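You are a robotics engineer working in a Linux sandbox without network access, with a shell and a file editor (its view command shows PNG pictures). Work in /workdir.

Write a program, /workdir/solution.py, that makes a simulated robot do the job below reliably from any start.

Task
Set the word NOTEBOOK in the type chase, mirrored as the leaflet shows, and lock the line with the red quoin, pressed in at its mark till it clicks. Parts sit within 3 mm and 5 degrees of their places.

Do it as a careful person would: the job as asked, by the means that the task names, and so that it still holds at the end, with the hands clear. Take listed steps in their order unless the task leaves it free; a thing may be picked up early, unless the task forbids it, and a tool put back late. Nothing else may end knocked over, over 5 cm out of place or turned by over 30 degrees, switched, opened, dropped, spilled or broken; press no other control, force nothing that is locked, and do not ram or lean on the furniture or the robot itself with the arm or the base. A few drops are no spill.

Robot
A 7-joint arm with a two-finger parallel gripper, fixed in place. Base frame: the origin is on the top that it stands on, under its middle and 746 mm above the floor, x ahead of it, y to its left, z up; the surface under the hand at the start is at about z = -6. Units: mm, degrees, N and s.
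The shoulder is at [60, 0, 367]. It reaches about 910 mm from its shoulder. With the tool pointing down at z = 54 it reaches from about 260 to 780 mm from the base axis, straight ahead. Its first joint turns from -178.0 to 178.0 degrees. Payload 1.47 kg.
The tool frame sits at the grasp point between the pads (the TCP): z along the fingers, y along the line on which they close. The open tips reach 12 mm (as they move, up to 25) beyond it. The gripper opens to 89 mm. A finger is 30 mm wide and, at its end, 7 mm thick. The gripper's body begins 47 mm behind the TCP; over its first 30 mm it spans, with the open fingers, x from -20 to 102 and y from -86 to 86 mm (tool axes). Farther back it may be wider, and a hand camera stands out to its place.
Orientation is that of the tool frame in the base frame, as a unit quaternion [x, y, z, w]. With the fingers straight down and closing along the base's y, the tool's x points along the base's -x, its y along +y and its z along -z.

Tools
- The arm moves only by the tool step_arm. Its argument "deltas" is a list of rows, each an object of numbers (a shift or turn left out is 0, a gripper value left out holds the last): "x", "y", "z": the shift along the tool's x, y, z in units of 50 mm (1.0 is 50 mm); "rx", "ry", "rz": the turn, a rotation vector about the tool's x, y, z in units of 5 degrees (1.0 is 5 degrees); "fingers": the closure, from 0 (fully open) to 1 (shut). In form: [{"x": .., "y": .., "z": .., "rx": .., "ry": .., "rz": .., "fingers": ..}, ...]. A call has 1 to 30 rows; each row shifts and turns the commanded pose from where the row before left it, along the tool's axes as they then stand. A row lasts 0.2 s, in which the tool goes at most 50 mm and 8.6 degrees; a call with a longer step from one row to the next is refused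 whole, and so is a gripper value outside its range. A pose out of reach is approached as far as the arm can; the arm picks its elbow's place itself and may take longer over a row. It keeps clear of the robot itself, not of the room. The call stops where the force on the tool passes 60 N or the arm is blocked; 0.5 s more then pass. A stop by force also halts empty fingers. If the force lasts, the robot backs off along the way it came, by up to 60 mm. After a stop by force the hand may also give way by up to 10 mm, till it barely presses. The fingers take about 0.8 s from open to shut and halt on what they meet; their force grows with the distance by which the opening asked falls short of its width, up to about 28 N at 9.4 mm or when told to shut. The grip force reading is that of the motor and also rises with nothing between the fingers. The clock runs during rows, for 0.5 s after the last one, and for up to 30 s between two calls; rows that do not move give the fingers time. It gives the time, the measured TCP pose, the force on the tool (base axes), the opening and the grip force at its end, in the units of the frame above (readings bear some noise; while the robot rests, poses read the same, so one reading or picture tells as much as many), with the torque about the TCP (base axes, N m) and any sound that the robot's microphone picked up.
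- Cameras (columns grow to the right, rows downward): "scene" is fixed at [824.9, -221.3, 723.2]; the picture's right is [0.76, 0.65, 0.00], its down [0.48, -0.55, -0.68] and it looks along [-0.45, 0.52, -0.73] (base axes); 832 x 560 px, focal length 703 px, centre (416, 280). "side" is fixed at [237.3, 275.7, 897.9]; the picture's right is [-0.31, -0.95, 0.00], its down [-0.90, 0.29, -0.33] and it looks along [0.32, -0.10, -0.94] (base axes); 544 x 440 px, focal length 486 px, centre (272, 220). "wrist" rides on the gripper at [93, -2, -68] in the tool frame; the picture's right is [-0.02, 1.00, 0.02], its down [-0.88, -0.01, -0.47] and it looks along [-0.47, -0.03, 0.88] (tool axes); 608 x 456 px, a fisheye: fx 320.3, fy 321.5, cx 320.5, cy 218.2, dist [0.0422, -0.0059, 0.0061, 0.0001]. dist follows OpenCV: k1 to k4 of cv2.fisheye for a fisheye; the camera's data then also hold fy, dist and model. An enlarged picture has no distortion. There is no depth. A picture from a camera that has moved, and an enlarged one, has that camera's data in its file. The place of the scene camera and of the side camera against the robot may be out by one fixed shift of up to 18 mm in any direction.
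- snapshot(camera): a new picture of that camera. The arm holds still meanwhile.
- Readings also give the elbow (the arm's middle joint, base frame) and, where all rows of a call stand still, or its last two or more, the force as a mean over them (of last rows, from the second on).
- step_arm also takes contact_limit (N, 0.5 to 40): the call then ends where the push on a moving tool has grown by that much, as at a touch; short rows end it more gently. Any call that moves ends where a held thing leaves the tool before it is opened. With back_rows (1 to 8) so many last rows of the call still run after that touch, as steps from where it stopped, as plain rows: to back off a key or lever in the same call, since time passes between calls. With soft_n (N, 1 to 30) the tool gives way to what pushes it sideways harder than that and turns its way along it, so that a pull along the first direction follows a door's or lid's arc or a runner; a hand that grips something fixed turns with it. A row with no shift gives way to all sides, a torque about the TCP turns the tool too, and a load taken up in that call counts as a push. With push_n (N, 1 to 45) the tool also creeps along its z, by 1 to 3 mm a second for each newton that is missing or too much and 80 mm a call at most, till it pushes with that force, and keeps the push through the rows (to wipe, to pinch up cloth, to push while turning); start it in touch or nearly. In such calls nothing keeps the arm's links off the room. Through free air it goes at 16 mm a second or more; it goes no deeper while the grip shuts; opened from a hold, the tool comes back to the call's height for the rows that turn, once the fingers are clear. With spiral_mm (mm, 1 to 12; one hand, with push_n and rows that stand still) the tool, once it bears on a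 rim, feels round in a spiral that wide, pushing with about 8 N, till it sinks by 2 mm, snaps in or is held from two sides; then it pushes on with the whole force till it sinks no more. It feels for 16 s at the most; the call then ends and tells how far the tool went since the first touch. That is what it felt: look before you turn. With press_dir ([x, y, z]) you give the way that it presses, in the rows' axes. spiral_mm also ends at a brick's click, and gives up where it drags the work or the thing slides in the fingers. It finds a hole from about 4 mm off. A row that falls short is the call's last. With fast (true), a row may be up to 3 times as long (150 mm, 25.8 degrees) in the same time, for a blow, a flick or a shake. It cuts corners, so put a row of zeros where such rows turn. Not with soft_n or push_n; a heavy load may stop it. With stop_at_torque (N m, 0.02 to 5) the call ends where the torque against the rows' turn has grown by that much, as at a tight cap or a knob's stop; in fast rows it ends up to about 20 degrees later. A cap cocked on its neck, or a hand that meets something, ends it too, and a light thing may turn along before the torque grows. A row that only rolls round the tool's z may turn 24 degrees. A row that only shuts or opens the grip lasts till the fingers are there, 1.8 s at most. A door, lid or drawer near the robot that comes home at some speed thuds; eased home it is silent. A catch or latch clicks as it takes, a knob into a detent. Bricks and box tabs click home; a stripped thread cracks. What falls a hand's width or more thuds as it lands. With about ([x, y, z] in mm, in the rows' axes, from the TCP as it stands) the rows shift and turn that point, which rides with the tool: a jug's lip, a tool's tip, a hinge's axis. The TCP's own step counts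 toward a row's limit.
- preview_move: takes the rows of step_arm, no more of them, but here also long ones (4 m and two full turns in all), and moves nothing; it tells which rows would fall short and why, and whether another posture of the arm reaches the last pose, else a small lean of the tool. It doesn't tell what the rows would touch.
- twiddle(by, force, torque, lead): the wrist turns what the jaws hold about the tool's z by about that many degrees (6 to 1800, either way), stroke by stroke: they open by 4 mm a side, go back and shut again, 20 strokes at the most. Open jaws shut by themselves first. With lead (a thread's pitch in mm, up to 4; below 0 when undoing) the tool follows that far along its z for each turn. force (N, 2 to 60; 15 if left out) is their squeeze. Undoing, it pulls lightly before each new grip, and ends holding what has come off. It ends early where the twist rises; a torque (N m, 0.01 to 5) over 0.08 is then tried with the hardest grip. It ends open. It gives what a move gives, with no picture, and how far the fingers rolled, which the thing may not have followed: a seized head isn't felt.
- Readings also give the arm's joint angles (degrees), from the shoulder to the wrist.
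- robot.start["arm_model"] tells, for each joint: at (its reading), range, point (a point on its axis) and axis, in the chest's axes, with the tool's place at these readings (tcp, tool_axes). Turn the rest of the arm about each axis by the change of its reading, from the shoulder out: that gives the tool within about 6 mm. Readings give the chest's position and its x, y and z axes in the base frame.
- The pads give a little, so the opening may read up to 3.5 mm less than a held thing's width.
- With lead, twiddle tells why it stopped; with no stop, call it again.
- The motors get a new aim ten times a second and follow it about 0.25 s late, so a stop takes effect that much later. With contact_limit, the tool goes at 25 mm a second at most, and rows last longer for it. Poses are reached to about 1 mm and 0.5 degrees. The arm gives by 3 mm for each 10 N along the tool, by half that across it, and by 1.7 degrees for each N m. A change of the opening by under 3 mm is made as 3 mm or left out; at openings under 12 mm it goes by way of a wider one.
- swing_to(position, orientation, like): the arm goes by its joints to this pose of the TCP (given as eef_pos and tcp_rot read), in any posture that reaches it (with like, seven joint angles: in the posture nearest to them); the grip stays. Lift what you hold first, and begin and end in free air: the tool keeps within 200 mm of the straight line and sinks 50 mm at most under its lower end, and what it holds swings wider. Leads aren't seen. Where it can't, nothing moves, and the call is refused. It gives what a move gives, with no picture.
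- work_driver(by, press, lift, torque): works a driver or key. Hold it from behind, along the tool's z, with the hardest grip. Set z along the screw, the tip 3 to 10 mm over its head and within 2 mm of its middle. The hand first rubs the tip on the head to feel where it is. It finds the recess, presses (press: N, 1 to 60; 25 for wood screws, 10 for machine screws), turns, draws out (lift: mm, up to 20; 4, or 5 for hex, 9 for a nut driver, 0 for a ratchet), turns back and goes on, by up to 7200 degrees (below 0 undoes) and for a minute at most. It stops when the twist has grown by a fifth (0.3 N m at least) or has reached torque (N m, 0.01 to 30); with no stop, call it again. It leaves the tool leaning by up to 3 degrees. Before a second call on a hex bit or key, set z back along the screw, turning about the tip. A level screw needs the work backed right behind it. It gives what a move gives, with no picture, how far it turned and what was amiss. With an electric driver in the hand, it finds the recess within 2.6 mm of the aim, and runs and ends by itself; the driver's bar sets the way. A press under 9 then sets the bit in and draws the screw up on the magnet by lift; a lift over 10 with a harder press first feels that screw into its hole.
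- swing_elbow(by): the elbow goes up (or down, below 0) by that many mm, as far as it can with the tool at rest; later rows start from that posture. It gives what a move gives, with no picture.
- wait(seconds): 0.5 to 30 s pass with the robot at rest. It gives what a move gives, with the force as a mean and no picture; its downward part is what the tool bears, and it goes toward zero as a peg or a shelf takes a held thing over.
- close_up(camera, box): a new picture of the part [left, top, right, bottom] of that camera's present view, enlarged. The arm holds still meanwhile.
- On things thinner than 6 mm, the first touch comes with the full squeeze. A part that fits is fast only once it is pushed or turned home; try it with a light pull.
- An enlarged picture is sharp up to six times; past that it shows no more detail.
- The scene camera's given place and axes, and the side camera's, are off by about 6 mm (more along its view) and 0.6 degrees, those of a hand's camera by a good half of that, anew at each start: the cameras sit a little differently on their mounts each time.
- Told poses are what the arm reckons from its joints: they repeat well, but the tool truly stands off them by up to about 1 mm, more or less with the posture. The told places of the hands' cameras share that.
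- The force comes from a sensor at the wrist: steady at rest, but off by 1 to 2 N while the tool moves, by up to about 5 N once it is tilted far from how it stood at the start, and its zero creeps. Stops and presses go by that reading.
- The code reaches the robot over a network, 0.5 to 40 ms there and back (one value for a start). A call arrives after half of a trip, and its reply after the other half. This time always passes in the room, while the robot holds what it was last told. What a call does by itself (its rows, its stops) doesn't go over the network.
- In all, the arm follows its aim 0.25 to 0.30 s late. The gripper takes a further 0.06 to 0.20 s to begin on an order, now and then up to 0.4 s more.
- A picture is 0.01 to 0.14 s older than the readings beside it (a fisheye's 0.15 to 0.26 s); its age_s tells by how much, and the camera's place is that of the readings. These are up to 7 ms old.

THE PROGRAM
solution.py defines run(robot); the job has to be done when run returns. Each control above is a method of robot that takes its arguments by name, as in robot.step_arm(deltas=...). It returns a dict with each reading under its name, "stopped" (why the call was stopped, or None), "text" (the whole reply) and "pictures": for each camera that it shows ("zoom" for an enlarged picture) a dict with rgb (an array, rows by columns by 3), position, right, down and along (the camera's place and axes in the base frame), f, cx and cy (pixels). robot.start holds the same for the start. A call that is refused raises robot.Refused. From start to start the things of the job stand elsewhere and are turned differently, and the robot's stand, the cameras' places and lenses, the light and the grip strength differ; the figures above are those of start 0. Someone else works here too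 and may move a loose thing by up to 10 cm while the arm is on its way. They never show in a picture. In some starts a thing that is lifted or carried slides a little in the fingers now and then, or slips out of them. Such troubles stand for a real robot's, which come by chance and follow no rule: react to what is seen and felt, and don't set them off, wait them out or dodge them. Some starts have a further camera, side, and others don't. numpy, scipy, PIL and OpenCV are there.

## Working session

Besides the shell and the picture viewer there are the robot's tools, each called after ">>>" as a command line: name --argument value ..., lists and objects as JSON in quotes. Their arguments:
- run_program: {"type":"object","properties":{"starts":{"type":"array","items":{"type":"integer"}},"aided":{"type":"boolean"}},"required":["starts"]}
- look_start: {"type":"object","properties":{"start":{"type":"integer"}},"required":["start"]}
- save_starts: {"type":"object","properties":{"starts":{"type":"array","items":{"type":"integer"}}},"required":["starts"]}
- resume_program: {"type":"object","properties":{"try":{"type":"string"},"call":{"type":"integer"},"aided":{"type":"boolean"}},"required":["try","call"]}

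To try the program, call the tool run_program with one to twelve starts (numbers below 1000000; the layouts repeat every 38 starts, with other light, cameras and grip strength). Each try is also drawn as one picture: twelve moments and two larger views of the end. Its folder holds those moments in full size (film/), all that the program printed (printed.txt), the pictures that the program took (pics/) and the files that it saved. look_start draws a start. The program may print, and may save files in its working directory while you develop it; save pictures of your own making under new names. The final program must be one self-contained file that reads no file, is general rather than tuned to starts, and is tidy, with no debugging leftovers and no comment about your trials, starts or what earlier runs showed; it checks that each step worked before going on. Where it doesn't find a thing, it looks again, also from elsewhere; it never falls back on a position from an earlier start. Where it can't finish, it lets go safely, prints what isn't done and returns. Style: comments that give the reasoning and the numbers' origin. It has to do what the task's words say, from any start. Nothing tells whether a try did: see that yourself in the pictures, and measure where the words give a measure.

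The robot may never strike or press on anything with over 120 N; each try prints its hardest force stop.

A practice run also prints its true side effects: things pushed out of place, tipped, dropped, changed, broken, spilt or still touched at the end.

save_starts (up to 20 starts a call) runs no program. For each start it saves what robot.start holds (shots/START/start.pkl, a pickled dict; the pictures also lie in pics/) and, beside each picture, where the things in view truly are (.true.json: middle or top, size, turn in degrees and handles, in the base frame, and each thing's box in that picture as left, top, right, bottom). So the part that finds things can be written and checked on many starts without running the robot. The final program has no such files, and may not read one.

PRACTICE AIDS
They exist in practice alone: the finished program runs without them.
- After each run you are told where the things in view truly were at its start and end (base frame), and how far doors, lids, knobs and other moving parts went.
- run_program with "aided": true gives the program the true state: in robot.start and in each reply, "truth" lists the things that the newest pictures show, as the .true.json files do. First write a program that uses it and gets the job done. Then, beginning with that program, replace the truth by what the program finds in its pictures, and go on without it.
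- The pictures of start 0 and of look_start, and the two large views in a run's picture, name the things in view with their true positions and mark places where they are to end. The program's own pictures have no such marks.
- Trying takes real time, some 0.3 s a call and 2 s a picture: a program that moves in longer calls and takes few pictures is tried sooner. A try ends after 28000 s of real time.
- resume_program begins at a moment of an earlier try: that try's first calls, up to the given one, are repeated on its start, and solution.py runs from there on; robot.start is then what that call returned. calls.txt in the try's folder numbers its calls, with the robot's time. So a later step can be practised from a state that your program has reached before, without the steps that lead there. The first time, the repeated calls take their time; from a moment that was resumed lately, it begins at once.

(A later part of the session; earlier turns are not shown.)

```bash
cd /workdir && ls -la . src dev runs && cat src/00_head.py src/10_geom.py src/20_view.py
```

```text
.:
total 68
drwxr-xr-x  8 agent agent  4096 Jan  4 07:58 .
drwxr-xr-x 22 root  root   4096 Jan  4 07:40 ..
drwxr-xr-x  2 agent agent  4096 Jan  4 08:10 dev
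drwxr-xr-x  2 agent agent  4096 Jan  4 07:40 pics
drwxr-xr-x  9 agent agent  4096 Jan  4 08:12 runs
drwxr-xr-x 52 agent agent  4096 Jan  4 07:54 shots
-rw-r--r--  1 agent agent 36151 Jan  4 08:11 solution.py
drwxr-xr-x  2 agent agent  4096 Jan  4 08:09 src
drwxr-xr-x  3 agent agent  4096 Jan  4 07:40 start0

dev:
total 4080
drwxr-xr-x 2 agent agent   4096 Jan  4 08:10 .
drwxr-xr-x 8 agent agent   4096 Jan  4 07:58 ..
-rw-r--r-- 1 agent agent 111753 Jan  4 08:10 a.jpg
-rw-r--r-- 1 agent agent 254260 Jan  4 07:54 b.jpg
-rw-r--r-- 1 agent agent   2629 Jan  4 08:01 ba.py
-rw-r--r-- 1 agent agent   1175 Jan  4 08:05 cal0.pkl
-rw-r--r-- 1 agent agent   3056 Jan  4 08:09 collect.py
-rw-r--r-- 1 agent agent   3363 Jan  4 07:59 exlib.py
-rw-r--r-- 1 agent agent   1520 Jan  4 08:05 glyph0.py
-rw-r--r-- 1 agent agent   1106 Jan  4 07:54 grip.py
-rw-r--r-- 1 agent agent   1790 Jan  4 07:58 kin.py
-rw-r--r-- 1 agent agent    721 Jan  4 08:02 lib.py
-rw-r--r-- 1 agent agent 496149 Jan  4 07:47 m0.jpg
-rw-r--r-- 1 agent agent 514485 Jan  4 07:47 m12.jpg
-rw-r--r-- 1 agent agent 581882 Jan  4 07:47 m18.jpg
-rw-r--r-- 1 agent agent 540869 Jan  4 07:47 m24.jpg
-rw-r--r-- 1 agent agent 525956 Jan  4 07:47 m30.jpg
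-rw-r--r-- 1 agent agent 501883 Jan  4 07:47 m36.jpg
-rw-r--r-- 1 agent agent 536906 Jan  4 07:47 m6.jpg
-rw-r--r-- 1 agent agent   2575 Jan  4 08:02 mchase.py
-rw-r--r-- 1 agent agent   2216 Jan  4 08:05 mchase2.py
-rw-r--r-- 1 agent agent    641 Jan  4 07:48 mont.py
-rw-r--r-- 1 agent agent    952 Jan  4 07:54 plat.py
-rw-r--r-- 1 agent agent   8224 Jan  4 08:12 spots.pkl
-rw-r--r-- 1 agent agent    364 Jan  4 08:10 t1.py
-rw-r--r-- 1 agent agent    887 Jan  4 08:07 t_spot.py
-rw-r--r-- 1 agent agent    343 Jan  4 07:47 truth.py
-rw-r--r-- 1 agent agent    176 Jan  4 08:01 x0.npy

runs:
total 36
drwxr-xr-x 9 agent agent 4096 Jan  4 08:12 .
drwxr-xr-x 8 agent agent 4096 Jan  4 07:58 ..
drwxr-xr-x 4 agent agent 4096 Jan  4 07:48 003_start0
drwxr-xr-x 4 agent agent 4096 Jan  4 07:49 004_start0
drwxr-xr-x 4 agent agent 4096 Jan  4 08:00 006_start0
drwxr-xr-x 4 agent agent 4096 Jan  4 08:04 007_start0
drwxr-xr-x 4 agent agent 4096 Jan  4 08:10 008_start1
drwxr-xr-x 4 agent agent 4096 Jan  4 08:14 009_start1
drwxr-xr-x 4 agent agent 4096 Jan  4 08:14 009_start2

src:
total 52
drwxr-xr-x 2 agent agent  4096 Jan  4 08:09 .
drwxr-xr-x 8 agent agent  4096 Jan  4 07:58 ..
-rw-r--r-- 1 agent agent   183 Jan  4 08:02 00_head.py
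-rw-r--r-- 1 agent agent  3354 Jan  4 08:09 10_geom.py
-rw-r--r-- 1 agent agent  5095 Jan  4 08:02 20_view.py
-rw-r--r-- 1 agent agent  5758 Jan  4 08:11 30_chase.py
-rw-r--r-- 1 agent agent 15285 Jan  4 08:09 50_arm.py
-rw-r--r-- 1 agent agent  3420 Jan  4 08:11 60_bench.py
"""Sets NOTEBOOK, mirrored, in the type chase and locks the line with the red quoin."""
import itertools

import cv2
import numpy as np
from scipy.spatial.transform import Rotation


# ------------------------------------------------------------------ geometry

UP = np.array([0.0, 0.0, 1.0])
BOTH = np.array([-1.0, 1.0])


def turn(axis, degrees):
    """Rotation matrix (or a stack of them) about the axis 'x', 'y' or 'z'."""
    return Rotation.from_rotvec(np.multiply.outer(degrees, np.eye(3)['xyz'.index(axis)]), degrees=True).as_matrix()


def spin(vector):
    """Rotation matrix of a rotation vector in degrees."""
    return Rotation.from_rotvec(vector, degrees=True).as_matrix()


def spin_of(matrix):
    return Rotation.from_matrix(matrix).as_rotvec(degrees=True)


def norm(v):
    return np.linalg.norm(v, axis=-1)


def unit(v):
    return np.asarray(v) / (norm(v)[..., None] + 1e-12)


class Pose:
    """A rigid placement: world = R @ local + p."""

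    def __init__(self, p=(0, 0, 0), R=None):
        self.p = np.array(p, float)
        self.R = np.eye(3) if R is None else np.array(R, float)

    def __matmul__(self, other):
        return Pose(self.R @ other.p + self.p, self.R @ other.R)

    def __call__(self, points):
        return np.asarray(points, float) @ self.R.T + self.p

    def local(self, points):
        return (np.asarray(points, float) - self.p) @ self.R

    def inverse(self):
        return Pose(-self.p @ self.R, self.R.T)

    def shifted(self, by):
        return Pose(self.p + by, self.R)

    def nudged(self, x):
        """Shifted by x[:3] and turned by x[3:6], both in its own axes."""
        return self @ Pose(x[:3], spin(x[3:6]))

    def angle_to(self, other):
        return norm(spin_of(self.R.T @ other.R))

    @property
    def yaw(self):
        return np.degrees(np.arctan2(self.R[1, 0], self.R[0, 0]))


def outline(x0, x1, y0, y1, z, pitch):
    """Points along a level rectangle, corners left out, and its anticlockwise direction at each."""
    corners = np.array([[x0, y0, z], [x1, y0, z], [x1, y1, z], [x0, y1, z]], float)
    points, along = [], []
    for a, b in zip(corners, np.roll(corners, -1, 0)):
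        n = max(4, int(norm(b - a) / pitch))
        points.append(a + np.outer(np.arange(1, n + 1) / (n + 1), b - a))
        along.append(np.tile(unit(b - a), (n, 1)))
    return np.vstack(points), np.vstack(along)


class Box:
    """A cuboid, by the pose of its middle and its half sizes."""

    def __init__(self, pose, half):
        self.pose, self.half = pose, np.array(half, float)

    @classmethod
    def spanning(cls, frame, x, y, z):
        low, high = np.transpose([x, y, z])
        return cls(frame @ Pose((low + high) / 2), (high - low) / 2)

    def distance(self, points):
        d = abs(self.pose.local(points)) - self.half
        return norm(np.maximum(d, 0)) + np.minimum(d.max(-1), 0)

    def gap(self, p, R, middles, halves):
        """For each frame (p, R): the least gap to the cuboids fixed in it, by separating axes."""
        mine = self.pose.R.T @ R
        theirs = np.broadcast_to(np.eye(3), mine.shape)
        crossed = np.cross(mine[:, :, None], theirs[:, None]).reshape(-1, 9, 3)
        axes = unit(np.concatenate([mine, theirs, crossed + 1e-6], 1))
        middle = (self.pose.p - p)[:, :, None]
        apart = abs(axes @ (R.transpose(0, 2, 1) @ middle) - axes @ middles.T)
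        own = abs(axes @ mine.transpose(0, 2, 1)) @ self.half
        return (apart - own[..., None] - abs(axes) @ halves.T).max(1).min(1)


# ------------------------------------------------------------------ pictures

class View:
    """A picture with its camera; mount corrects the told place of the camera, in its own axes."""

    def __init__(self, picture, mount=np.zeros(6)):
        self.rgb = np.asarray(picture['rgb'], np.float32)
        axes = np.column_stack([picture[k] for k in ('right', 'down', 'along')])
        self.told = Pose(picture['position'], Rotation.from_matrix(axes).as_matrix())
        self.pose = self.told.nudged(mount)
        self.f = np.array([picture['f'], picture.get('fy', picture['f'])])
        self.centre = np.array([picture['cx'], picture['cy']]) - 0.5
        self.dist = picture['dist'] if picture.get('model') == 'fisheye' else None
        self.size = np.array(self.rgb.shape[1::-1])

    def project(self, points, camera=None):
        c = (camera or self.pose).local(points)
        if self.dist is None:
            return c[..., :2] / np.maximum(c[..., 2:], 1.0) * self.f + self.centre
        t = np.arctan2(norm(c[..., :2]), c[..., 2])
        t = t * (1 + sum(k * t ** (2 * i + 2) for i, k in enumerate(self.dist)))
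        return unit(c[..., :2]) * t[..., None] * self.f + self.centre

    def rays(self, pixels):
        """Directions of sight, for pictures without distortion."""
        xy = (np.asarray(pixels, float) - self.centre) / self.f
        return unit(np.concatenate([xy, np.ones_like(xy[..., :1])], -1)) @ self.pose.R.T

    def at_height(self, pixels, z):
        d = self.rays(pixels)
        return self.pose.p + d * (z - self.pose.p[2]) / np.minimum(d[..., 2:], -1e-3)

    def holds(self, pixels, margin=0):
        return ((pixels >= margin) & (pixels <= self.size - 1 - margin)).all(-1)

    def px_per_mm(self, point):
        return self.f[0] / max(self.pose.local(point)[2], 1.0)

    def flat(self, plane, half_x, half_y, step):
        """The picture laid on a pose's xy plane (columns along x, rows along y), and where it reaches."""
        x, y = np.meshgrid(ticks(half_x, step), ticks(half_y, step))
        pixels = self.project(plane(np.dstack([x, y, 0 * x])))
        blur = 0.35 * step * self.f[0] / norm(plane.p - self.pose.p)
        source = cv2.GaussianBlur(self.rgb, (0, 0), blur) if blur > 0.5 else self.rgb
        return sample(source, pixels), self.holds(pixels)


def ticks(half, step):
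    n = int(round(half / step))
    return np.arange(-n, n + 1) * step


def sample(image, pixels):
    """Bilinear look-up at a rows x columns x 2 array of pixel places."""
    return cv2.remap(image, pixels.astype(np.float32), None, cv2.INTER_LINEAR, borderMode=cv2.BORDER_REPLICATE)


# Colour cues are ratios or logarithms, so that the light's strength drops out; the added
# constants keep the grain of dark pixels from counting.
def lightness(rgb):
    return np.log(rgb.mean(-1) + 15)


def redness(rgb):
    return (rgb[..., 0] - rgb[..., 1]) / (rgb[..., 0] + rgb[..., 1] + 20)


def warmth(rgb):
    return (rgb[..., 0] - rgb[..., 2]) / (rgb[..., 0] + rgb[..., 2] + 20)


def find_edges(view, points, along, reach, cue=None):
    """Seeks the picture's edge within reach (mm) across each model point.

    With a cue, the edge has to fall in it toward the outside of an anticlockwise outline;
    without, any change of colour will do. Gives pixel places, normals and the steps' sizes.
    """
    pixels = view.project(points)
    tangent = unit(view.project(points + 0.5 * along) - pixels)
    normal = tangent[:, ::-1] * [-1, 1]
    span = max(3, int(reach * view.px_per_mm(points.mean(0))))
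    offsets = np.arange(-span - 2, span + 3)
    line = pixels[:, None] + offsets[:, None] * normal[:, None]
    colours = np.mean([sample(view.rgb, line + k * tangent[:, None]) for k in (-3, -1.5, 0, 1.5, 3)], 0)
    profile = np.sqrt(colours + 8) / 5 if cue is None else cue(colours)[..., None]
    step = (profile[:, :-4] + profile[:, 1:-3] - profile[:, 3:-1] - profile[:, 4:]) / 2
    step = norm(step) if cue is None else step[..., 0]
    peak = (step[:, 1:-1] >= step[:, :-2]) & (step[:, 1:-1] >= step[:, 2:])
    merit = np.sqrt(np.maximum(step[:, 1:-1], 0)) * peak * (1 - 0.5 * (offsets[3:-3] / span) ** 2)
    best, row = merit.argmax(1) + 1, np.arange(len(points))
    a, b, c = step[row, best - 1], step[row, best], step[row, best + 1]
    shift = offsets[best + 2] + np.clip(0.5 * (c - a) / np.maximum(2 * b - a - c, 1e-6), -1, 1)
    found = pixels + shift[:, None] * normal
    return found, normal, b * (merit.max(1) > 0) * view.holds(found, 4) * view.holds(pixels, 4)


def robust_step(residuals, x, prior, spread, soft):
    """Gauss-Newton with Cauchy weights of width soft; prior +- spread holds the unknowns."""
    r0 = residuals(x)
    h = 1e-2 * np.minimum(spread, 1.0)
    J = np.column_stack([(residuals(x + d) - r0) / hi for d, hi in zip(np.diag(h), h)])
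    dx = np.zeros_like(x)
    for _ in range(6):
        w = 1 / (soft ** 2 + (r0 + J @ dx) ** 2)
        dx = -np.linalg.solve((J.T * w) @ J + np.diag(spread ** -2.0),
                              (J.T * w) @ r0 + (x - prior) / spread ** 2)
    return x + dx
```

```bash
cd /workdir && cat src/30_chase.py src/50_arm.py
```

```text
# ------------------------------------------------------------------ the chase

# The chase's frame: origin in the middle of the rails' top, x toward the end where the line
# begins, y away from the label. Lengths are measured in calibrated close-ups and given for the
# size at which the type is 60 pt (21.2 mm); chase, type and quoin share one scale factor.
FRAME = (88.5, 20.0)                    # half length and half width over the rails
CHANNEL = (76.5, 11.0)                  # the same between the walls
CHANNEL_DEPTH = 11.0
PLATE = (110.0, 45.0)
PLATE_DEPTH, TABLE_DEPTH = 22.4, 32.6   # under the rails' top
LABEL = (-50.0, 50.0, -40.0, -26.0, -22.15)
MARK = (-75.5, -61.5, -18.95, -13.95, 0.35)


def spot_chase(view, around, half):
    """Best match (score, pose) of a dark plate with a pale label between two wooden trays."""
    step, radius = 4.0, 190
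    rgb, seen = view.flat(Pose([*around[:2], 5.0]), half + radius, half + radius, step)
    layers = [np.where(seen, c, np.median(c)).astype(np.float32) for c in (lightness(rgb), warmth(rgb))]
    X, Y = np.meshgrid(ticks(radius, step), ticks(radius, step))
    n = len(X) // 2
    best = (-1.0, None)
    for yaw in range(0, 360, 6):
        x, y, _ = np.moveaxis(np.dstack([X, Y, 0 * X]) @ turn('z', yaw), -1, 0)
        plate = (abs(x) < PLATE[0]) & (abs(y) < PLATE[1])
        rails = (abs(x) < FRAME[0] + 6) & (abs(y) < FRAME[1] + 4)       # they mirror the room: any shade
        label = (abs(x) < LABEL[1]) & (y > LABEL[2]) & (y < LABEL[3])
        trays = (abs(x) > 135) & (abs(y) < 60)
        score = (correlate(layers[0], 1.5 * label - plate, (abs(x) < 135) & (abs(y) < 75) & ~rails) * 0.7
                 + correlate(layers[1], 1.0 * trays, (abs(x) < 175) & (abs(y) < 75)) * 0.3)
        _, top, _, (col, row) = cv2.minMaxLoc(score * seen[n:-n, n:-n])
        if top > best[0]:
            grid = ticks(half + radius, step)[n:]
            best = (top, Pose([around[0] + grid[col], around[1] + grid[row], 5.0 + PLATE_DEPTH], turn('z', yaw)))
    return best


def correlate(image, pattern, window, floor=0.03):
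    """Normalised correlation inside a window; contrast under floor counts as none."""
    window = (window / window.sum()).astype(np.float32)
    pattern = pattern - (pattern * window).sum()
    pattern = (pattern * window / np.sqrt((pattern ** 2 * window).sum())).astype(np.float32)
    image = image - image.mean()
    mean, square = (cv2.matchTemplate(i, window, cv2.TM_CCORR) for i in (image, image ** 2))
    return cv2.matchTemplate(image, pattern, cv2.TM_CCORR) / np.sqrt(np.maximum(square - mean ** 2, 0) + floor ** 2)


def chase_outlines():
    """The chase's sharpest outlines, each with the cue that is higher inside it."""
    def bright(rgb):
        return rgb.mean(-1) / 100

    def red(rgb):
        return (rgb[..., 0] - rgb[..., 1]) / 100

    return [(*outline(-FRAME[0], FRAME[0], -FRAME[1], FRAME[1], 0, 5), bright),
            (*outline(*LABEL, 4), bright), (*outline(*MARK, 2), red)]


def snap_chase(view, chase):
    """Pulls a rough pose onto the outlines in one picture, by a search over shift, turn and size."""
    parts = chase_outlines()
    cues = [cv2.GaussianBlur(cue(view.rgb), (0, 0), 1.0) for _, _, cue in parts]
    shifts = np.array(list(itertools.product(ticks(15, 1.5), ticks(15, 1.5), [0]))) @ chase.R.T
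    best = (-np.inf, None, None)
    for yaw, scale in itertools.product(ticks(5, 1), 1 + ticks(0.12, 0.02)):
        pose = chase.nudged([0, 0, 0, 0, 0, yaw])
        score = 0
        for (points, along, _), cue in zip(parts, cues):
            inner, outer = (sample(cue, view.project(pose(points * scale + side * np.cross(along, UP)) + shifts[:, None]))
                            for side in (-1.5, 1.5))
            score = score + np.clip(inner - outer, -0.5, 0.5).mean(1)
        if score.max() > best[0]:
            best = (score.max(), pose.shifted(shifts[score.argmax()]), scale)
    return best[1:]


def fit_chase(views, rough):
    """Chase pose, its scale and the wrist camera's mount error, from views at differing wrist turns.

    Also gives the share of the outlines that the pictures bear out within 0.4 mm.
    """
    parts = chase_outlines()
    model = np.vstack([points for points, _, _ in parts])

    def edges(view, pose, scale, reach):
        found = [find_edges(view, pose(points * scale), along @ pose.R.T, reach, cue) for points, along, cue in parts]
        return [np.concatenate(column) for column in zip(*found)]

    def placed(x):
        return rough.nudged([*x[6:9], 0, 0, x[9]]), 1 + x[10]

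    def camera(i, x):
        return views[i].told.nudged(x[:6] + x[11 + 6 * i:17 + 6 * i])

    def residuals(x):
        pose, scale = placed(x)
        return np.concatenate([((v.project(pose(model * scale), camera(i, x)) - at) * normal).sum(1)[size > 0.06]
                               / v.px_per_mm(pose.p) for i, (v, (at, normal, size)) in enumerate(zip(views, found))])

    # Unknowns: mount (told to be off by about 3 mm and 0.3 degrees), chase x, y, z, yaw and
    # scale, and for each view the little by which the arm stands off its told pose.
    spread = np.r_[3, 3, 3, 0.3, 0.3, 0.3, 30, 30, 6, 10, 0.06, np.tile([0.1] * 3 + [0.03] * 3, len(views))]
    x = np.zeros(len(spread))
    found = [edges(view, *snap_chase(view, rough), 2.5) for view in views]
    for reach in (None, 2.5, 1.5, 1.0, 1.0):
        if reach:
            found = [edges(view, *placed(x), reach) for view in views]
        for _ in range(2):
            x = robust_step(residuals, x, 0 * x, spread, 0.4 * (reach or 4))
        for i, view in enumerate(views):
            view.pose = camera(i, x)
    return *placed(x), x[:6], (abs(residuals(x)) < 0.4).sum() / (len(model) * len(views))


# ------------------------------------------------------------------ the arm

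FULL_OPENING = 89.0
TIP = 25.0              # the tips' reach beyond the TCP at the openings used here
PAD = 15.5              # half a finger's width, with half a millimetre to spare
# The robot's own stand as the fixed cameras show it: deck, foot, first link and mast.
STAND = [Box.spanning(Pose(), (-170, 143), (-138, 210), (68, 106)),
         Box.spanning(Pose(), (-125, 125), (-90, 90), (-20, 70)),
         Box.spanning(Pose(), (-10, 130), (-70, 70), (100, 440)),
         Box.spanning(Pose(), (-140, -50), (120, 210), (100, 1000))]


class Trouble(Exception):
    """A step did not work out; the caller may look again and retry."""


class Kinematics:
    """The arm's joints, from the model given at the start. Everything works on stacks of poses."""

    def __init__(self, start):
        model = start['arm_model']
        chest = Pose(start['chest position'], np.transpose(start['chest axes']))
        self.zero = np.array(model['at'])
        self.low, self.high = np.transpose(model['range'])
        self.points, self.axes = chest(model['point']), unit(model['axis'] @ chest.R.T)
        self.tool = Pose(chest(model['tcp']), Rotation.from_quat(start['tcp_rot']).as_matrix())

    def forward(self, q):
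        """Tool places and axes, and each joint's point and axis."""
        angles = np.radians(q - self.zero)[:, :, None, None]
        R, shift, points, axes = np.tile(np.eye(3), (len(q), 1, 1)), 0, [], []
        for j, (point, axis) in enumerate(zip(self.points, self.axes)):
            points.append(R @ point + shift)
            axes.append(R @ axis)
            K = np.cross(np.eye(3), axis)
            R = R @ (np.eye(3) + np.sin(angles[:, j]) * K + (1 - np.cos(angles[:, j])) * (K @ K))
            shift = points[-1] - R @ point
        return R @ self.tool.p + shift, R @ self.tool.R, np.stack(points, 1), np.stack(axes, 1)

    def descend(self, p, R, q, rounds=30):
        """Damped least squares from the postures q; keeps the elbow up and off the joints' ends."""
        q = np.array(np.broadcast_to(q, (len(p), 7)), float)
        spare = np.array([10, 8, 10, 4, 10, 6, 12])
        low, high = self.low + spare, self.high - spare
        low[3] = 32     # straighter than this, the arm has no reach left for corrections
        for _ in range(rounds):
            at, axes_now, points, axes = self.forward(q)
            miss = np.hstack([(p - at) / 300, np.radians(spin_of(R @ axes_now.transpose(0, 2, 1)))])
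            Jt = np.concatenate([np.cross(axes, at[:, None] - points) / 300, axes], 2)
            wish = np.clip(q, low, high)
            pull = 1.0 * (wish != q)
            wish[:, 2], pull[:, 2] = 0, 1e-3
            normal = Jt @ Jt.transpose(0, 2, 1) + (pull[:, None] + 2e-3) * np.eye(7)
            move = np.linalg.solve(normal, Jt @ miss[..., None] + (pull * np.radians(wish - q))[..., None])[..., 0]
            q += np.degrees(move) / np.maximum(1, abs(move).max(1, keepdims=True) / 0.5)
        return q, (norm(miss) < 0.008) & (abs(np.clip(q, low, high) - q).max(1) < 3) & (abs(q[:, 2]) < 60)

    def solve(self, p, R, now):
        """The handiest posture for each pose and its cost, which is infinite out of reach."""
        seeds = np.tile(np.array([now, [0, 30, 0, 120, 0, 50, 0], [0, 45, 0, 140, 0, -45, 0]])[:, None], (1, len(p), 1))
        seeds[:, :, 0] = np.degrees(np.arctan2(p[:, 1], p[:, 0] - self.points[0, 0])) - seeds[:, :, 2]
        seeds, goals, axes = seeds.reshape(-1, 7), np.tile(p, (3, 1)), np.tile(R, (3, 1, 1))
        rest = self.forward(seeds)[1].transpose(0, 2, 1) @ axes
        roll = np.degrees(np.arctan2(rest[:, 1, 0] - rest[:, 0, 1], rest[:, 0, 0] + rest[:, 1, 1]))
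        seeds[:, 6] = (seeds[:, 6] + roll + 180) % 360 - 180
        q, reached = self.descend(goals, axes, seeds)
        cost = (norm(q - now) / 200 + abs(q[:, 2]) / 40 + np.maximum(abs(q[:, 4]) - 95, 0) / 25
                + np.maximum(abs(q[:, 6]) - 130, 0) / 25)
        cost = np.where(reached, cost, np.inf).reshape(3, -1)
        return q.reshape(3, -1, 7)[cost.argmin(0), np.arange(len(p))], cost.min(0)


def hand_boxes(narrowest, widest):
    """Middles and half sizes of cuboids round the hand while its opening stays in that range.

    From close-ups of the hand; all but the fingers have some 5 mm added.
    """
    inner, outer = narrowest / 2, widest / 2
    spans = [((-20, 20), (-outer - 23, outer + 23), (-47, -12)),                      # links
             ((-11, 11), (-64 - 0.6 * outer, 64 + 0.6 * outer), (-80, -26)),          # knuckles
             ((-28, 34), (-56, 56), (-100, -41)), ((-43, 43), (-60, 60), (-200, -100)),   # body
             ((-61, -28), (-26, 26), (-122, -72))]                                    # box on its back
    for side in (-1, 1):
        spans.append(((-PAD, PAD), sorted((side * inner, side * (outer + 7))), (-15, TIP)))
        spans.append(((-8, 8), sorted((side * inner, side * (outer + 14))), (-15, TIP - 7)))
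    spans = np.array(spans, float)
    return spans.mean(2), np.ptp(spans, axis=2) / 2


class Arm:
    """Moves the hand clear of the given obstacles and takes pictures with its camera."""

    def __init__(self, robot):
        self.robot, self.reading = robot, robot.start
        self.kinematics = Kinematics(robot.start)
        self.aim = self.tool            # rows count from the commanded pose, not the measured one
        self.lens = View(robot.start['pictures']['wrist'])
        self.bracket = self.tool.inverse() @ self.lens.told
        self.mount = np.zeros(6)
        self.load = None                # the Box in the fingers, in the tool's frame
        self.at_rest = True
        self.heard = ''

    @property
    def tool(self):
        return Pose(self.reading['eef_pos'], Rotation.from_quat(self.reading['tcp_rot']).as_matrix())

    @property
    def joints(self):
        return np.array(self.reading['joint angles'], float)

    @property
    def opening(self):
        return self.reading['opening']

    @property
    def force(self):
        return np.array(self.reading['wrist_force'], float)

    @property
    def eye(self):
        """The camera in the tool's frame."""
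        return self.bracket.nudged(self.mount)

    def call(self, name, **arguments):
        try:
            self.reading = getattr(self.robot, name)(**arguments)
        except self.robot.Refused as refusal:
            raise Trouble(f'{name} was refused: {refusal}') from None
        self.at_rest = name == 'wait'
        self.heard += self.reading['text'].lower()
        return self.reading['stopped']

    # -------------------------------------------------------------- clearance

    def hand_gap(self, p, R, obstacles, openings=None, load=None):
        """Least gap between hand (and load) and the obstacles, for each tool pose; 30 means clear."""
        middles, halves = hand_boxes(*(openings or (self.opening, self.opening)))
        camera = self.eye([0, 0, -13])      # the middle of its 26 mm housing, on a stalk from the body
        balls = p[:, None] + np.array([camera, (camera + [35, 0, -120]) / 2]) @ R.transpose(0, 2, 1)
        spine = p[:, None] + np.array([5, -50, -110, -170])[:, None] * R[:, None, :, 2]
        gap = np.full(len(p), 30.0)
        for box in obstacles:
            gap = np.minimum(gap, (box.distance(balls) - [26, 20]).min(1))
            near = np.flatnonzero((box.distance(spine).min(1) < 115) & (gap > -5))
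            if len(near):
                gap[near] = np.minimum(gap[near], box.gap(p[near], R[near], middles, halves))
                if load:
                    gap[near] = np.minimum(gap[near], box.gap(p[near] + R[near] @ load.pose.p, R[near] @ load.pose.R,
                                                              np.zeros((1, 3)), load.half[None]))
        return gap

    def link_gap(self, q, obstacles):
        """The same for wrist and forearm, as balls round their joints; the robot minds its own stand."""
        points = self.kinematics.forward(q)[2]
        elbow, wrist = points[:, 3], points[:, 4]
        balls = np.stack([points[:, 6], *(wrist + (elbow - wrist) * k for k in (0, 0.25, 0.5, 0.75, 1))], 1)
        return np.min([(box.distance(balls) - [60, 75, 85, 85, 80, 80]).min(1)
                       for box in obstacles if box not in STAND], 0)

    def postures(self, p, R, obstacles):
        q, cost = self.kinematics.solve(p, R, self.joints)
        return q, np.where(self.link_gap(q, obstacles) > 10, cost, np.inf)

    def swing_is_clear(self, a, b, obstacles):
        """Whether turning the joints evenly from a to b keeps a margin, and near the straight line."""
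        share = np.linspace(0, 1, int(abs(b - a).max() / 1.5) + 3)[:, None]
        q = a + (b - a) * share
        p, R = self.kinematics.forward(q)[:2]
        gap = np.minimum(self.hand_gap(p, R, obstacles, load=self.load), self.link_gap(q, obstacles))
        # An end that is itself close to something is allowed that closeness for the first bit of the way.
        wanted = np.minimum(15, np.minimum(gap[0] - 1 + 0.1 * norm(p - p[0]), gap[-1] - 1 + 0.1 * norm(p - p[-1])))
        return ((gap >= wanted).all() and p[:, 2].min() > min(p[0, 2], p[-1, 2]) - 35
                and norm(p - p[0] - (p[-1] - p[0]) * share).max() < 150)

    # -------------------------------------------------------------- motion

    def swing(self, pose, q):
        stopped = self.call('swing_to', position=pose.p.tolist(), like=q.tolist(),
                            orientation=Rotation.from_matrix(pose.R).as_quat().tolist())
        self.aim = pose
        if stopped or norm(self.tool.p - pose.p) > 5:
            self.aim = self.tool
            raise Trouble(f'a swing ended early: {stopped}')

    def route(self, goal, q, obstacles):
        """Stations (pose, posture) that lead to the goal by the lowest clear way, or None."""
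        start = self.joints
        if self.swing_is_clear(start, q, obstacles):
            return [(goal, q)]
        for height, shares in itertools.product((110, 160, 230, 320), ([0.5], [0], [1], [0, 1], [0, 0.33, 0.67, 1])):
            seeds = start + np.outer(shares, q - start)
            p, R = self.kinematics.forward(seeds)[:2]
            p[:, 2] = np.maximum(np.interp(shares, [0, 1], [self.tool.p[2], goal.p[2]]), height)
            radius = norm(p[:, :2])[:, None]
            p[:, :2] *= np.clip(radius, 170 + height / 2, 920 - height * 1.2) / radius
            between, reached = self.kinematics.descend(p, R, seeds)
            chain = [start, *between, q]
            if reached.all() and all(self.swing_is_clear(a, b, obstacles) for a, b in zip(chain, chain[1:])):
                return [*zip(map(Pose, p, R), between), (goal, q)]
        return None

    def travel(self, goal, q, obstacles):
        """Swings to the goal; False if there is no clear way or the robot refuses it."""
        stations = self.route(goal, q, obstacles)
        for pose, posture in stations or ():
            before = self.reading
            try:
                self.swing(pose, posture)
            except Trouble:
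                if self.reading is before:
                    return False
                raise
        return stations is not None

    def rows(self, waypoints, stride):
        """Rows of step_arm along straight lines through the waypoints, stride mm each at most."""
        rows, pose = [], self.aim
        for goal in waypoints:
            twist = spin_of(pose.R.T @ goal.R)
            n = int(max(norm(goal.p - pose.p) / stride, norm(twist) / 6)) + 1
            for i in range(n):
                shift = (goal.p - pose.p) @ pose.R @ spin(twist * i / n)
                rows.append(dict(zip(('x', 'y', 'z', 'rx', 'ry', 'rz'), (np.r_[shift / 50, twist / 5] / n).tolist())))
            pose = goal
        return rows

    def can_follow(self, waypoints):
        return 'fall short' not in self.robot.preview_move(deltas=self.rows(waypoints, 12))['text']

    def slide(self, goal, stride=15, **options):
        """Goes straight to the goal; gives why it stopped early, or None."""
        start, rows = self.aim, self.rows([goal], stride)
        for i in range(0, len(rows), 30):
            stopped = self.call('step_arm', deltas=rows[i:i + 30], **options)
            if stopped:
                way = goal.p - start.p
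                share = np.clip((self.tool.p - start.p) @ way / (way @ way + 1e-9), 0, 1)
                self.aim = Pose(start.p + share * way, start.R @ spin(share * spin_of(start.R.T @ goal.R)))
                if norm(self.aim.p - self.tool.p) > 4:
                    self.aim = self.tool
                return stopped
        self.aim = goal
        return None

    def set_opening(self, width):
        self.call('step_arm', deltas=[{'fingers': float(np.clip(1 - width / FULL_OPENING, 0, 1))}])

    def settle(self):
        """Pictures lag by up to a quarter second and forces are steady only at rest."""
        if not self.at_rest:
            self.call('wait', seconds=0.5)

    # -------------------------------------------------------------- looking

    def close_up(self, target, radius):
        """An enlarged wrist picture of the ball of that radius round the target."""
        self.settle()
        camera = self.tool @ self.eye
        middle = self.lens.project(target, camera)
        half = max(self.lens.f[0] * np.arctan(radius / norm(target - camera.p)), 40)
        middle = np.clip(middle, 20, self.lens.size - 20)
        box = np.r_[np.maximum(middle - half, 0), np.minimum(middle + half, self.lens.size)]
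        return View(self.robot.close_up(camera='wrist', box=box.astype(int).tolist())['pictures']['zoom'], self.mount)

    def point_camera(self, target, eyes, obstacles, heading=None):
        """Brings the camera to the first workable one of the places eyes, with the target in sight.

        heading, if given, is the way in which the camera should stand out from the hand.
        """
        # The target lies 10 to 25 degrees inward of the tool's axis: in the picture, clear of the fingers.
        aims = np.array([turn('z', roll) @ turn('x', side) @ turn('y', inward)
                         for roll in range(0, 360, 24) for side in (-20, 0, 20) for inward in (10, 25)])
        for eye in eyes:
            line = target + np.linspace(0.15, 1, 30)[:, None] * (eye - target)
            if min(box.distance(line).min() for box in obstacles) < 10:
                continue
            R = Rotation.align_vectors([unit(target - eye)], [UP])[0].as_matrix() @ aims
            lean = np.degrees(np.arccos(-R[:, 2, 2]))
            keep = lean < 60
            if heading is not None:
                keep &= unit(R[:, :2, 0]) @ heading[:2] > 0.9
            R, lean = R[keep], lean[keep]
            p = eye - R @ self.eye.p
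            keep = self.hand_gap(p, R, obstacles) > 18
            if not keep.any():
                continue
            p, R = p[keep], R[keep]
            q, cost = self.postures(p, R, obstacles)
            cost = cost + lean[keep] / 60
            for i in np.argsort(cost)[:3]:
                if np.isfinite(cost[i]) and self.travel(Pose(p[i], R[i]), q[i], obstacles):
                    return True
        return False
```

```bash
cd /workdir && cat src/60_bench.py dev/lib.py dev/collect.py dev/truth.py dev/mont.py
```

```text
# ------------------------------------------------------------------ the bench

class Bench:
    """What is known of the work place, and the looking that finds it out."""

    def __init__(self, arm):
        self.arm = arm
        self.chase, self.scale, self.table = None, 1.0, 5.0
        # Until the chase is found, everything up to the leaflet's height counts as taken.
        self.fixtures = [Box.spanning(Pose(), (-2000, 2000), (-2000, 2000), (-100, 60))]
        self.pieces = []

    def obstacles(self, but=None):
        return STAND + self.fixtures + [piece for piece in self.pieces if piece is not but]

    def furnish(self, chase, foot=None, trays=()):
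        """Lists the fixed things; foot is the leaflet's lower edge as (pose, half length)."""
        s = self.scale
        # Unseen, the leaflet is taken to stand as near as it can, along the whole bench.
        edge, half = foot or (chase @ Pose([0, 120, -TABLE_DEPTH]), 450)
        self.fixtures = [
            Box.spanning(Pose(), (-2000, 2000), (-2000, 2000), (-100, self.table)),
            Box.spanning(chase, s * PLATE[0] * BOTH, s * PLATE[1] * BOTH, (-40, 1.5 - s * PLATE_DEPTH)),
            Box.spanning(chase, s * FRAME[0] * BOTH, s * FRAME[1] * BOTH, (-40, 0)),
            # The leaflet, up to 335 mm long, leans back by 36 degrees; the wall is right behind it.
            Box.spanning(edge @ Pose(R=turn('x', -36)), (half + 12) * BOTH, (-6, 150), (0, 345)),
            Box.spanning(edge, 2000 * BOTH, (200, 400), (0, 1500)), *trays]

    def find_chase(self):
        arm = self.arm
        spots = sorted((spot_chase(View(picture), (330, 0), 520) for picture in arm.robot.start['pictures'].values()),
                       key=lambda spot: -spot[0])
        sweep = [turn('z', bearing) @ [450, 0, 0] for bearing in (0, 35, -35, -65)]
        for place in [pose.p for _, pose in spots] + sweep:
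            # From 450 mm up the hand passes over everything on the bench.
            eye = np.r_[unit(place[:2]) * np.clip(norm(place[:2]), 380, 480), 450]
            if not arm.point_camera(np.r_[eye[:2], 30], [eye], self.obstacles()):
                continue
            view = arm.close_up(np.r_[eye[:2], 0], 300)
            score, rough = spot_chase(view, eye, 160)
            for pose in (rough, rough @ Pose(R=turn('z', 180))) if score > 0.45 else ():
                if fit_chase([view], pose)[3] > 0.62 and self.measure_chase(snap_chase(view, pose)[0], view):
                    return
        raise Trouble('the chase was not found')

    def measure_chase(self, rough, overview):
        """Views from both ends and with the hand turned both ways tell the camera's error from the chase's pose."""
        arm, views = self.arm, [overview]
        self.furnish(rough)
        outward = unit(rough.p * [1, 1, 0])
        for place, heading in (((-110, 0, 200), 0), ((120, 0, 180), 0), ((0, -130, 170), -100), ((0, 30, 220), 80)):
            if arm.point_camera(rough.p, [rough(place), rough(place) + 50 * UP], self.obstacles(), turn('z', heading) @ outward):
                views.append(arm.close_up(rough.p, 108))
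        chase, scale, mount, support = fit_chase(views, rough)
        if len(views) < 4 or support < 0.6:
            return False
        self.chase, self.scale, arm.mount = chase, scale, mount
        self.table = chase.p[2] - scale * TABLE_DEPTH
        self.furnish(chase)
        return True


import glob,pickle,json,sys,os,time
for _f in sorted(glob.glob('/workdir/src/*.py')): exec(compile(open(_f).read(),_f,'exec'))
np.set_printoptions(precision=2,suppress=True,linewidth=170)
from truth import things,start
def bgr(a,g=1): return np.ascontiguousarray(np.clip(255*(np.maximum(a,0)/255)**g,0,255).astype(np.uint8)[:,:,::-1])
def mont(ims,cols,out='/workdir/dev/a.jpg',size=None):
    ims=[cv2.resize(i,size,interpolation=cv2.INTER_AREA) if size else i for i in ims]
    while len(ims)%cols: ims.append(ims[0]*0)
    cv2.imwrite(out,np.vstack([np.hstack(ims[i:i+cols]) for i in range(0,len(ims),cols)]),[1,88])
def txt(im,s,y=12,c=(0,0,255),sc=0.45): cv2.putText(im,str(s),(2,y),0,sc,c,1,cv2.LINE_AA); return im
import pickle,time
def run(robot):
    np.set_printoptions(precision=2,suppress=True,linewidth=200)
    t0=time.time(); arm=Arm(robot); b=Bench(arm); D=dict(views=[]); TR={}
    cu=robot.close_up
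    class W:
        def __getattr__(s,n): return getattr(robot,n)
        def close_up(s,**k):
            r=robot.close_up(**k); D['views'].append((tag,r['pictures']['zoom']))
            for t in r.get('truth',[]): TR[t['name'],tuple(np.round(np.array(t['centre'])/8))]=t
            return r
    for t in robot.start['truth']: TR[t['name'],tuple(np.round(np.array(t['centre'])/8))]=t
    arm.robot=W(); tag='chase'
    try:
        b.find_chase(); ch=b.chase
        D.update(chase=(ch.p,ch.R),scale=b.scale,mount=arm.mount,table=b.table)
        tag='survey'
        for x in (260,0,-230):
            tg=ch([x,0,-25])
            ok=arm.point_camera(tg,[ch([x*k,0,z]) for k,z in ((1,380),(0.8,380),(0.6,380))],b.obstacles()); print('survey',ok,ch.local((arm.tool@arm.eye).p))
            arm.close_up(tg,260)
        T=[]
        for t in TR.values():
            if not any(u['name']==t['name'] and norm(np.array(u['centre'])-t['centre'])<10 for u in T): T.append(t)
        D['truth']=T
        L=[t for t in T if t['name']=='leaflet']
        if L: L=L[0]; b.furnish(ch,(Pose([*L['centre'][:2],b.table],turn('z',L['yaw']))@Pose([0,-L['size'][1]/2,0]),L['size'][0]/2))
        b.fixtures+=[Box(Pose(t['centre']),[40,40,70]) for t in T if 'roll' in t['name']]
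        P=sorted([t for t in T if 'type' in t['name'] or 'quoin' in t['name']],key=lambda t:ch.local(t['centre'])[0])
        for t in P: t['box3']=Box(Pose(t['centre']),[12,12,12])
        b.pieces=[t['box3'] for t in P]
        for i,t in enumerate(P):
            c=np.array(t['centre']); box=t.pop('box3'); tag=T.index(t)
            if t['name'][7] in 'adlp' and i%3: continue
            az0=np.degrees(np.arctan2(c[1],c[0]))
            for az in ((-120,0,120) if t['tilt']>2 else (-60,60)):
                eyes=[c+turn('z',az0+az+da)@turn('y',z)@UP*d for z,d in ((38,200),(25,220),(12,240)) for da in (0,25,-25)]
                if arm.point_camera(c,eyes,b.obstacles(box)): arm.close_up(c,42)
                else: print('noview',t['name'],c,az)
        # table touch
        spot=min([ch([x,-y,0]) for x in (-60,0,60) for y in (120,170,220)],key=lambda s:-min(min(norm(s-p.pose.p) for p in b.pieces),90))
        g=Pose([*spot[:2],b.table+70],ch.R@turn('x',180)); q,c=arm.postures(g.p[None],g.R[None],b.obstacles())
        arm.travel(g,q[0],b.obstacles()); arm.set_opening(20); arm.slide(g.shifted([0,0,-40])); tag='fingers'; arm.close_up(arm.tool([0,0,15]),35); D['ftool']=(arm.tool.p,arm.tool.R,arm.opening)
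        arm.slide(g.shifted([0,0,-52]),1,contact_limit=4); arm.settle(); D['touch']=arm.tool.p[2]; arm.slide(g)
        print('chase',ch.p,ch.yaw,b.scale,arm.mount,'touch-table',D['touch']-b.table,'rolls',[ch.local(t['centre']).round() for t in T if 'roll' in t['name']],len(P),'time',time.time()-t0,time.process_time())
    finally: pickle.dump(D,open('data.pkl','wb'))
import json,pickle,glob
import numpy as np
def things(s):
    T={}
    for f in glob.glob(f'/workdir/shots/{s}/pics/000_*.true.json'):
        for t in json.load(open(f))['things']:
            T[(t['name'],tuple(t.get('centre',[0])))]=t
    return list(T.values())
def start(s): return pickle.load(open(f'/workdir/shots/{s}/start.pkl','rb'))
import sys,cv2,numpy as np
# usage: mont.py out cols width files...
out,cols,w=sys.argv[1],int(sys.argv[2]),int(sys.argv[3])
ims=[cv2.imread(f) for f in sys.argv[4:]]
h=max(int(i.shape[0]*w/i.shape[1]) for i in ims)
o=[]
for i,f in zip(ims,sys.argv[4:]):
    i=cv2.resize(i,(w,int(i.shape[0]*w/i.shape[1])),interpolation=cv2.INTER_AREA if w<i.shape[1] else cv2.INTER_CUBIC); c=np.zeros((h,w,3),np.uint8); c[:i.shape[0]]=i
    cv2.putText(c,f.split('/')[-1][:-4],(4,14),0,0.45,(0,0,255),1); o.append(c)
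while len(o)%cols: o.append(np.zeros((h,w,3),np.uint8))
cv2.imwrite(out,np.vstack([np.hstack(o[i:i+cols]) for i in range(0,len(o),cols)]))
```

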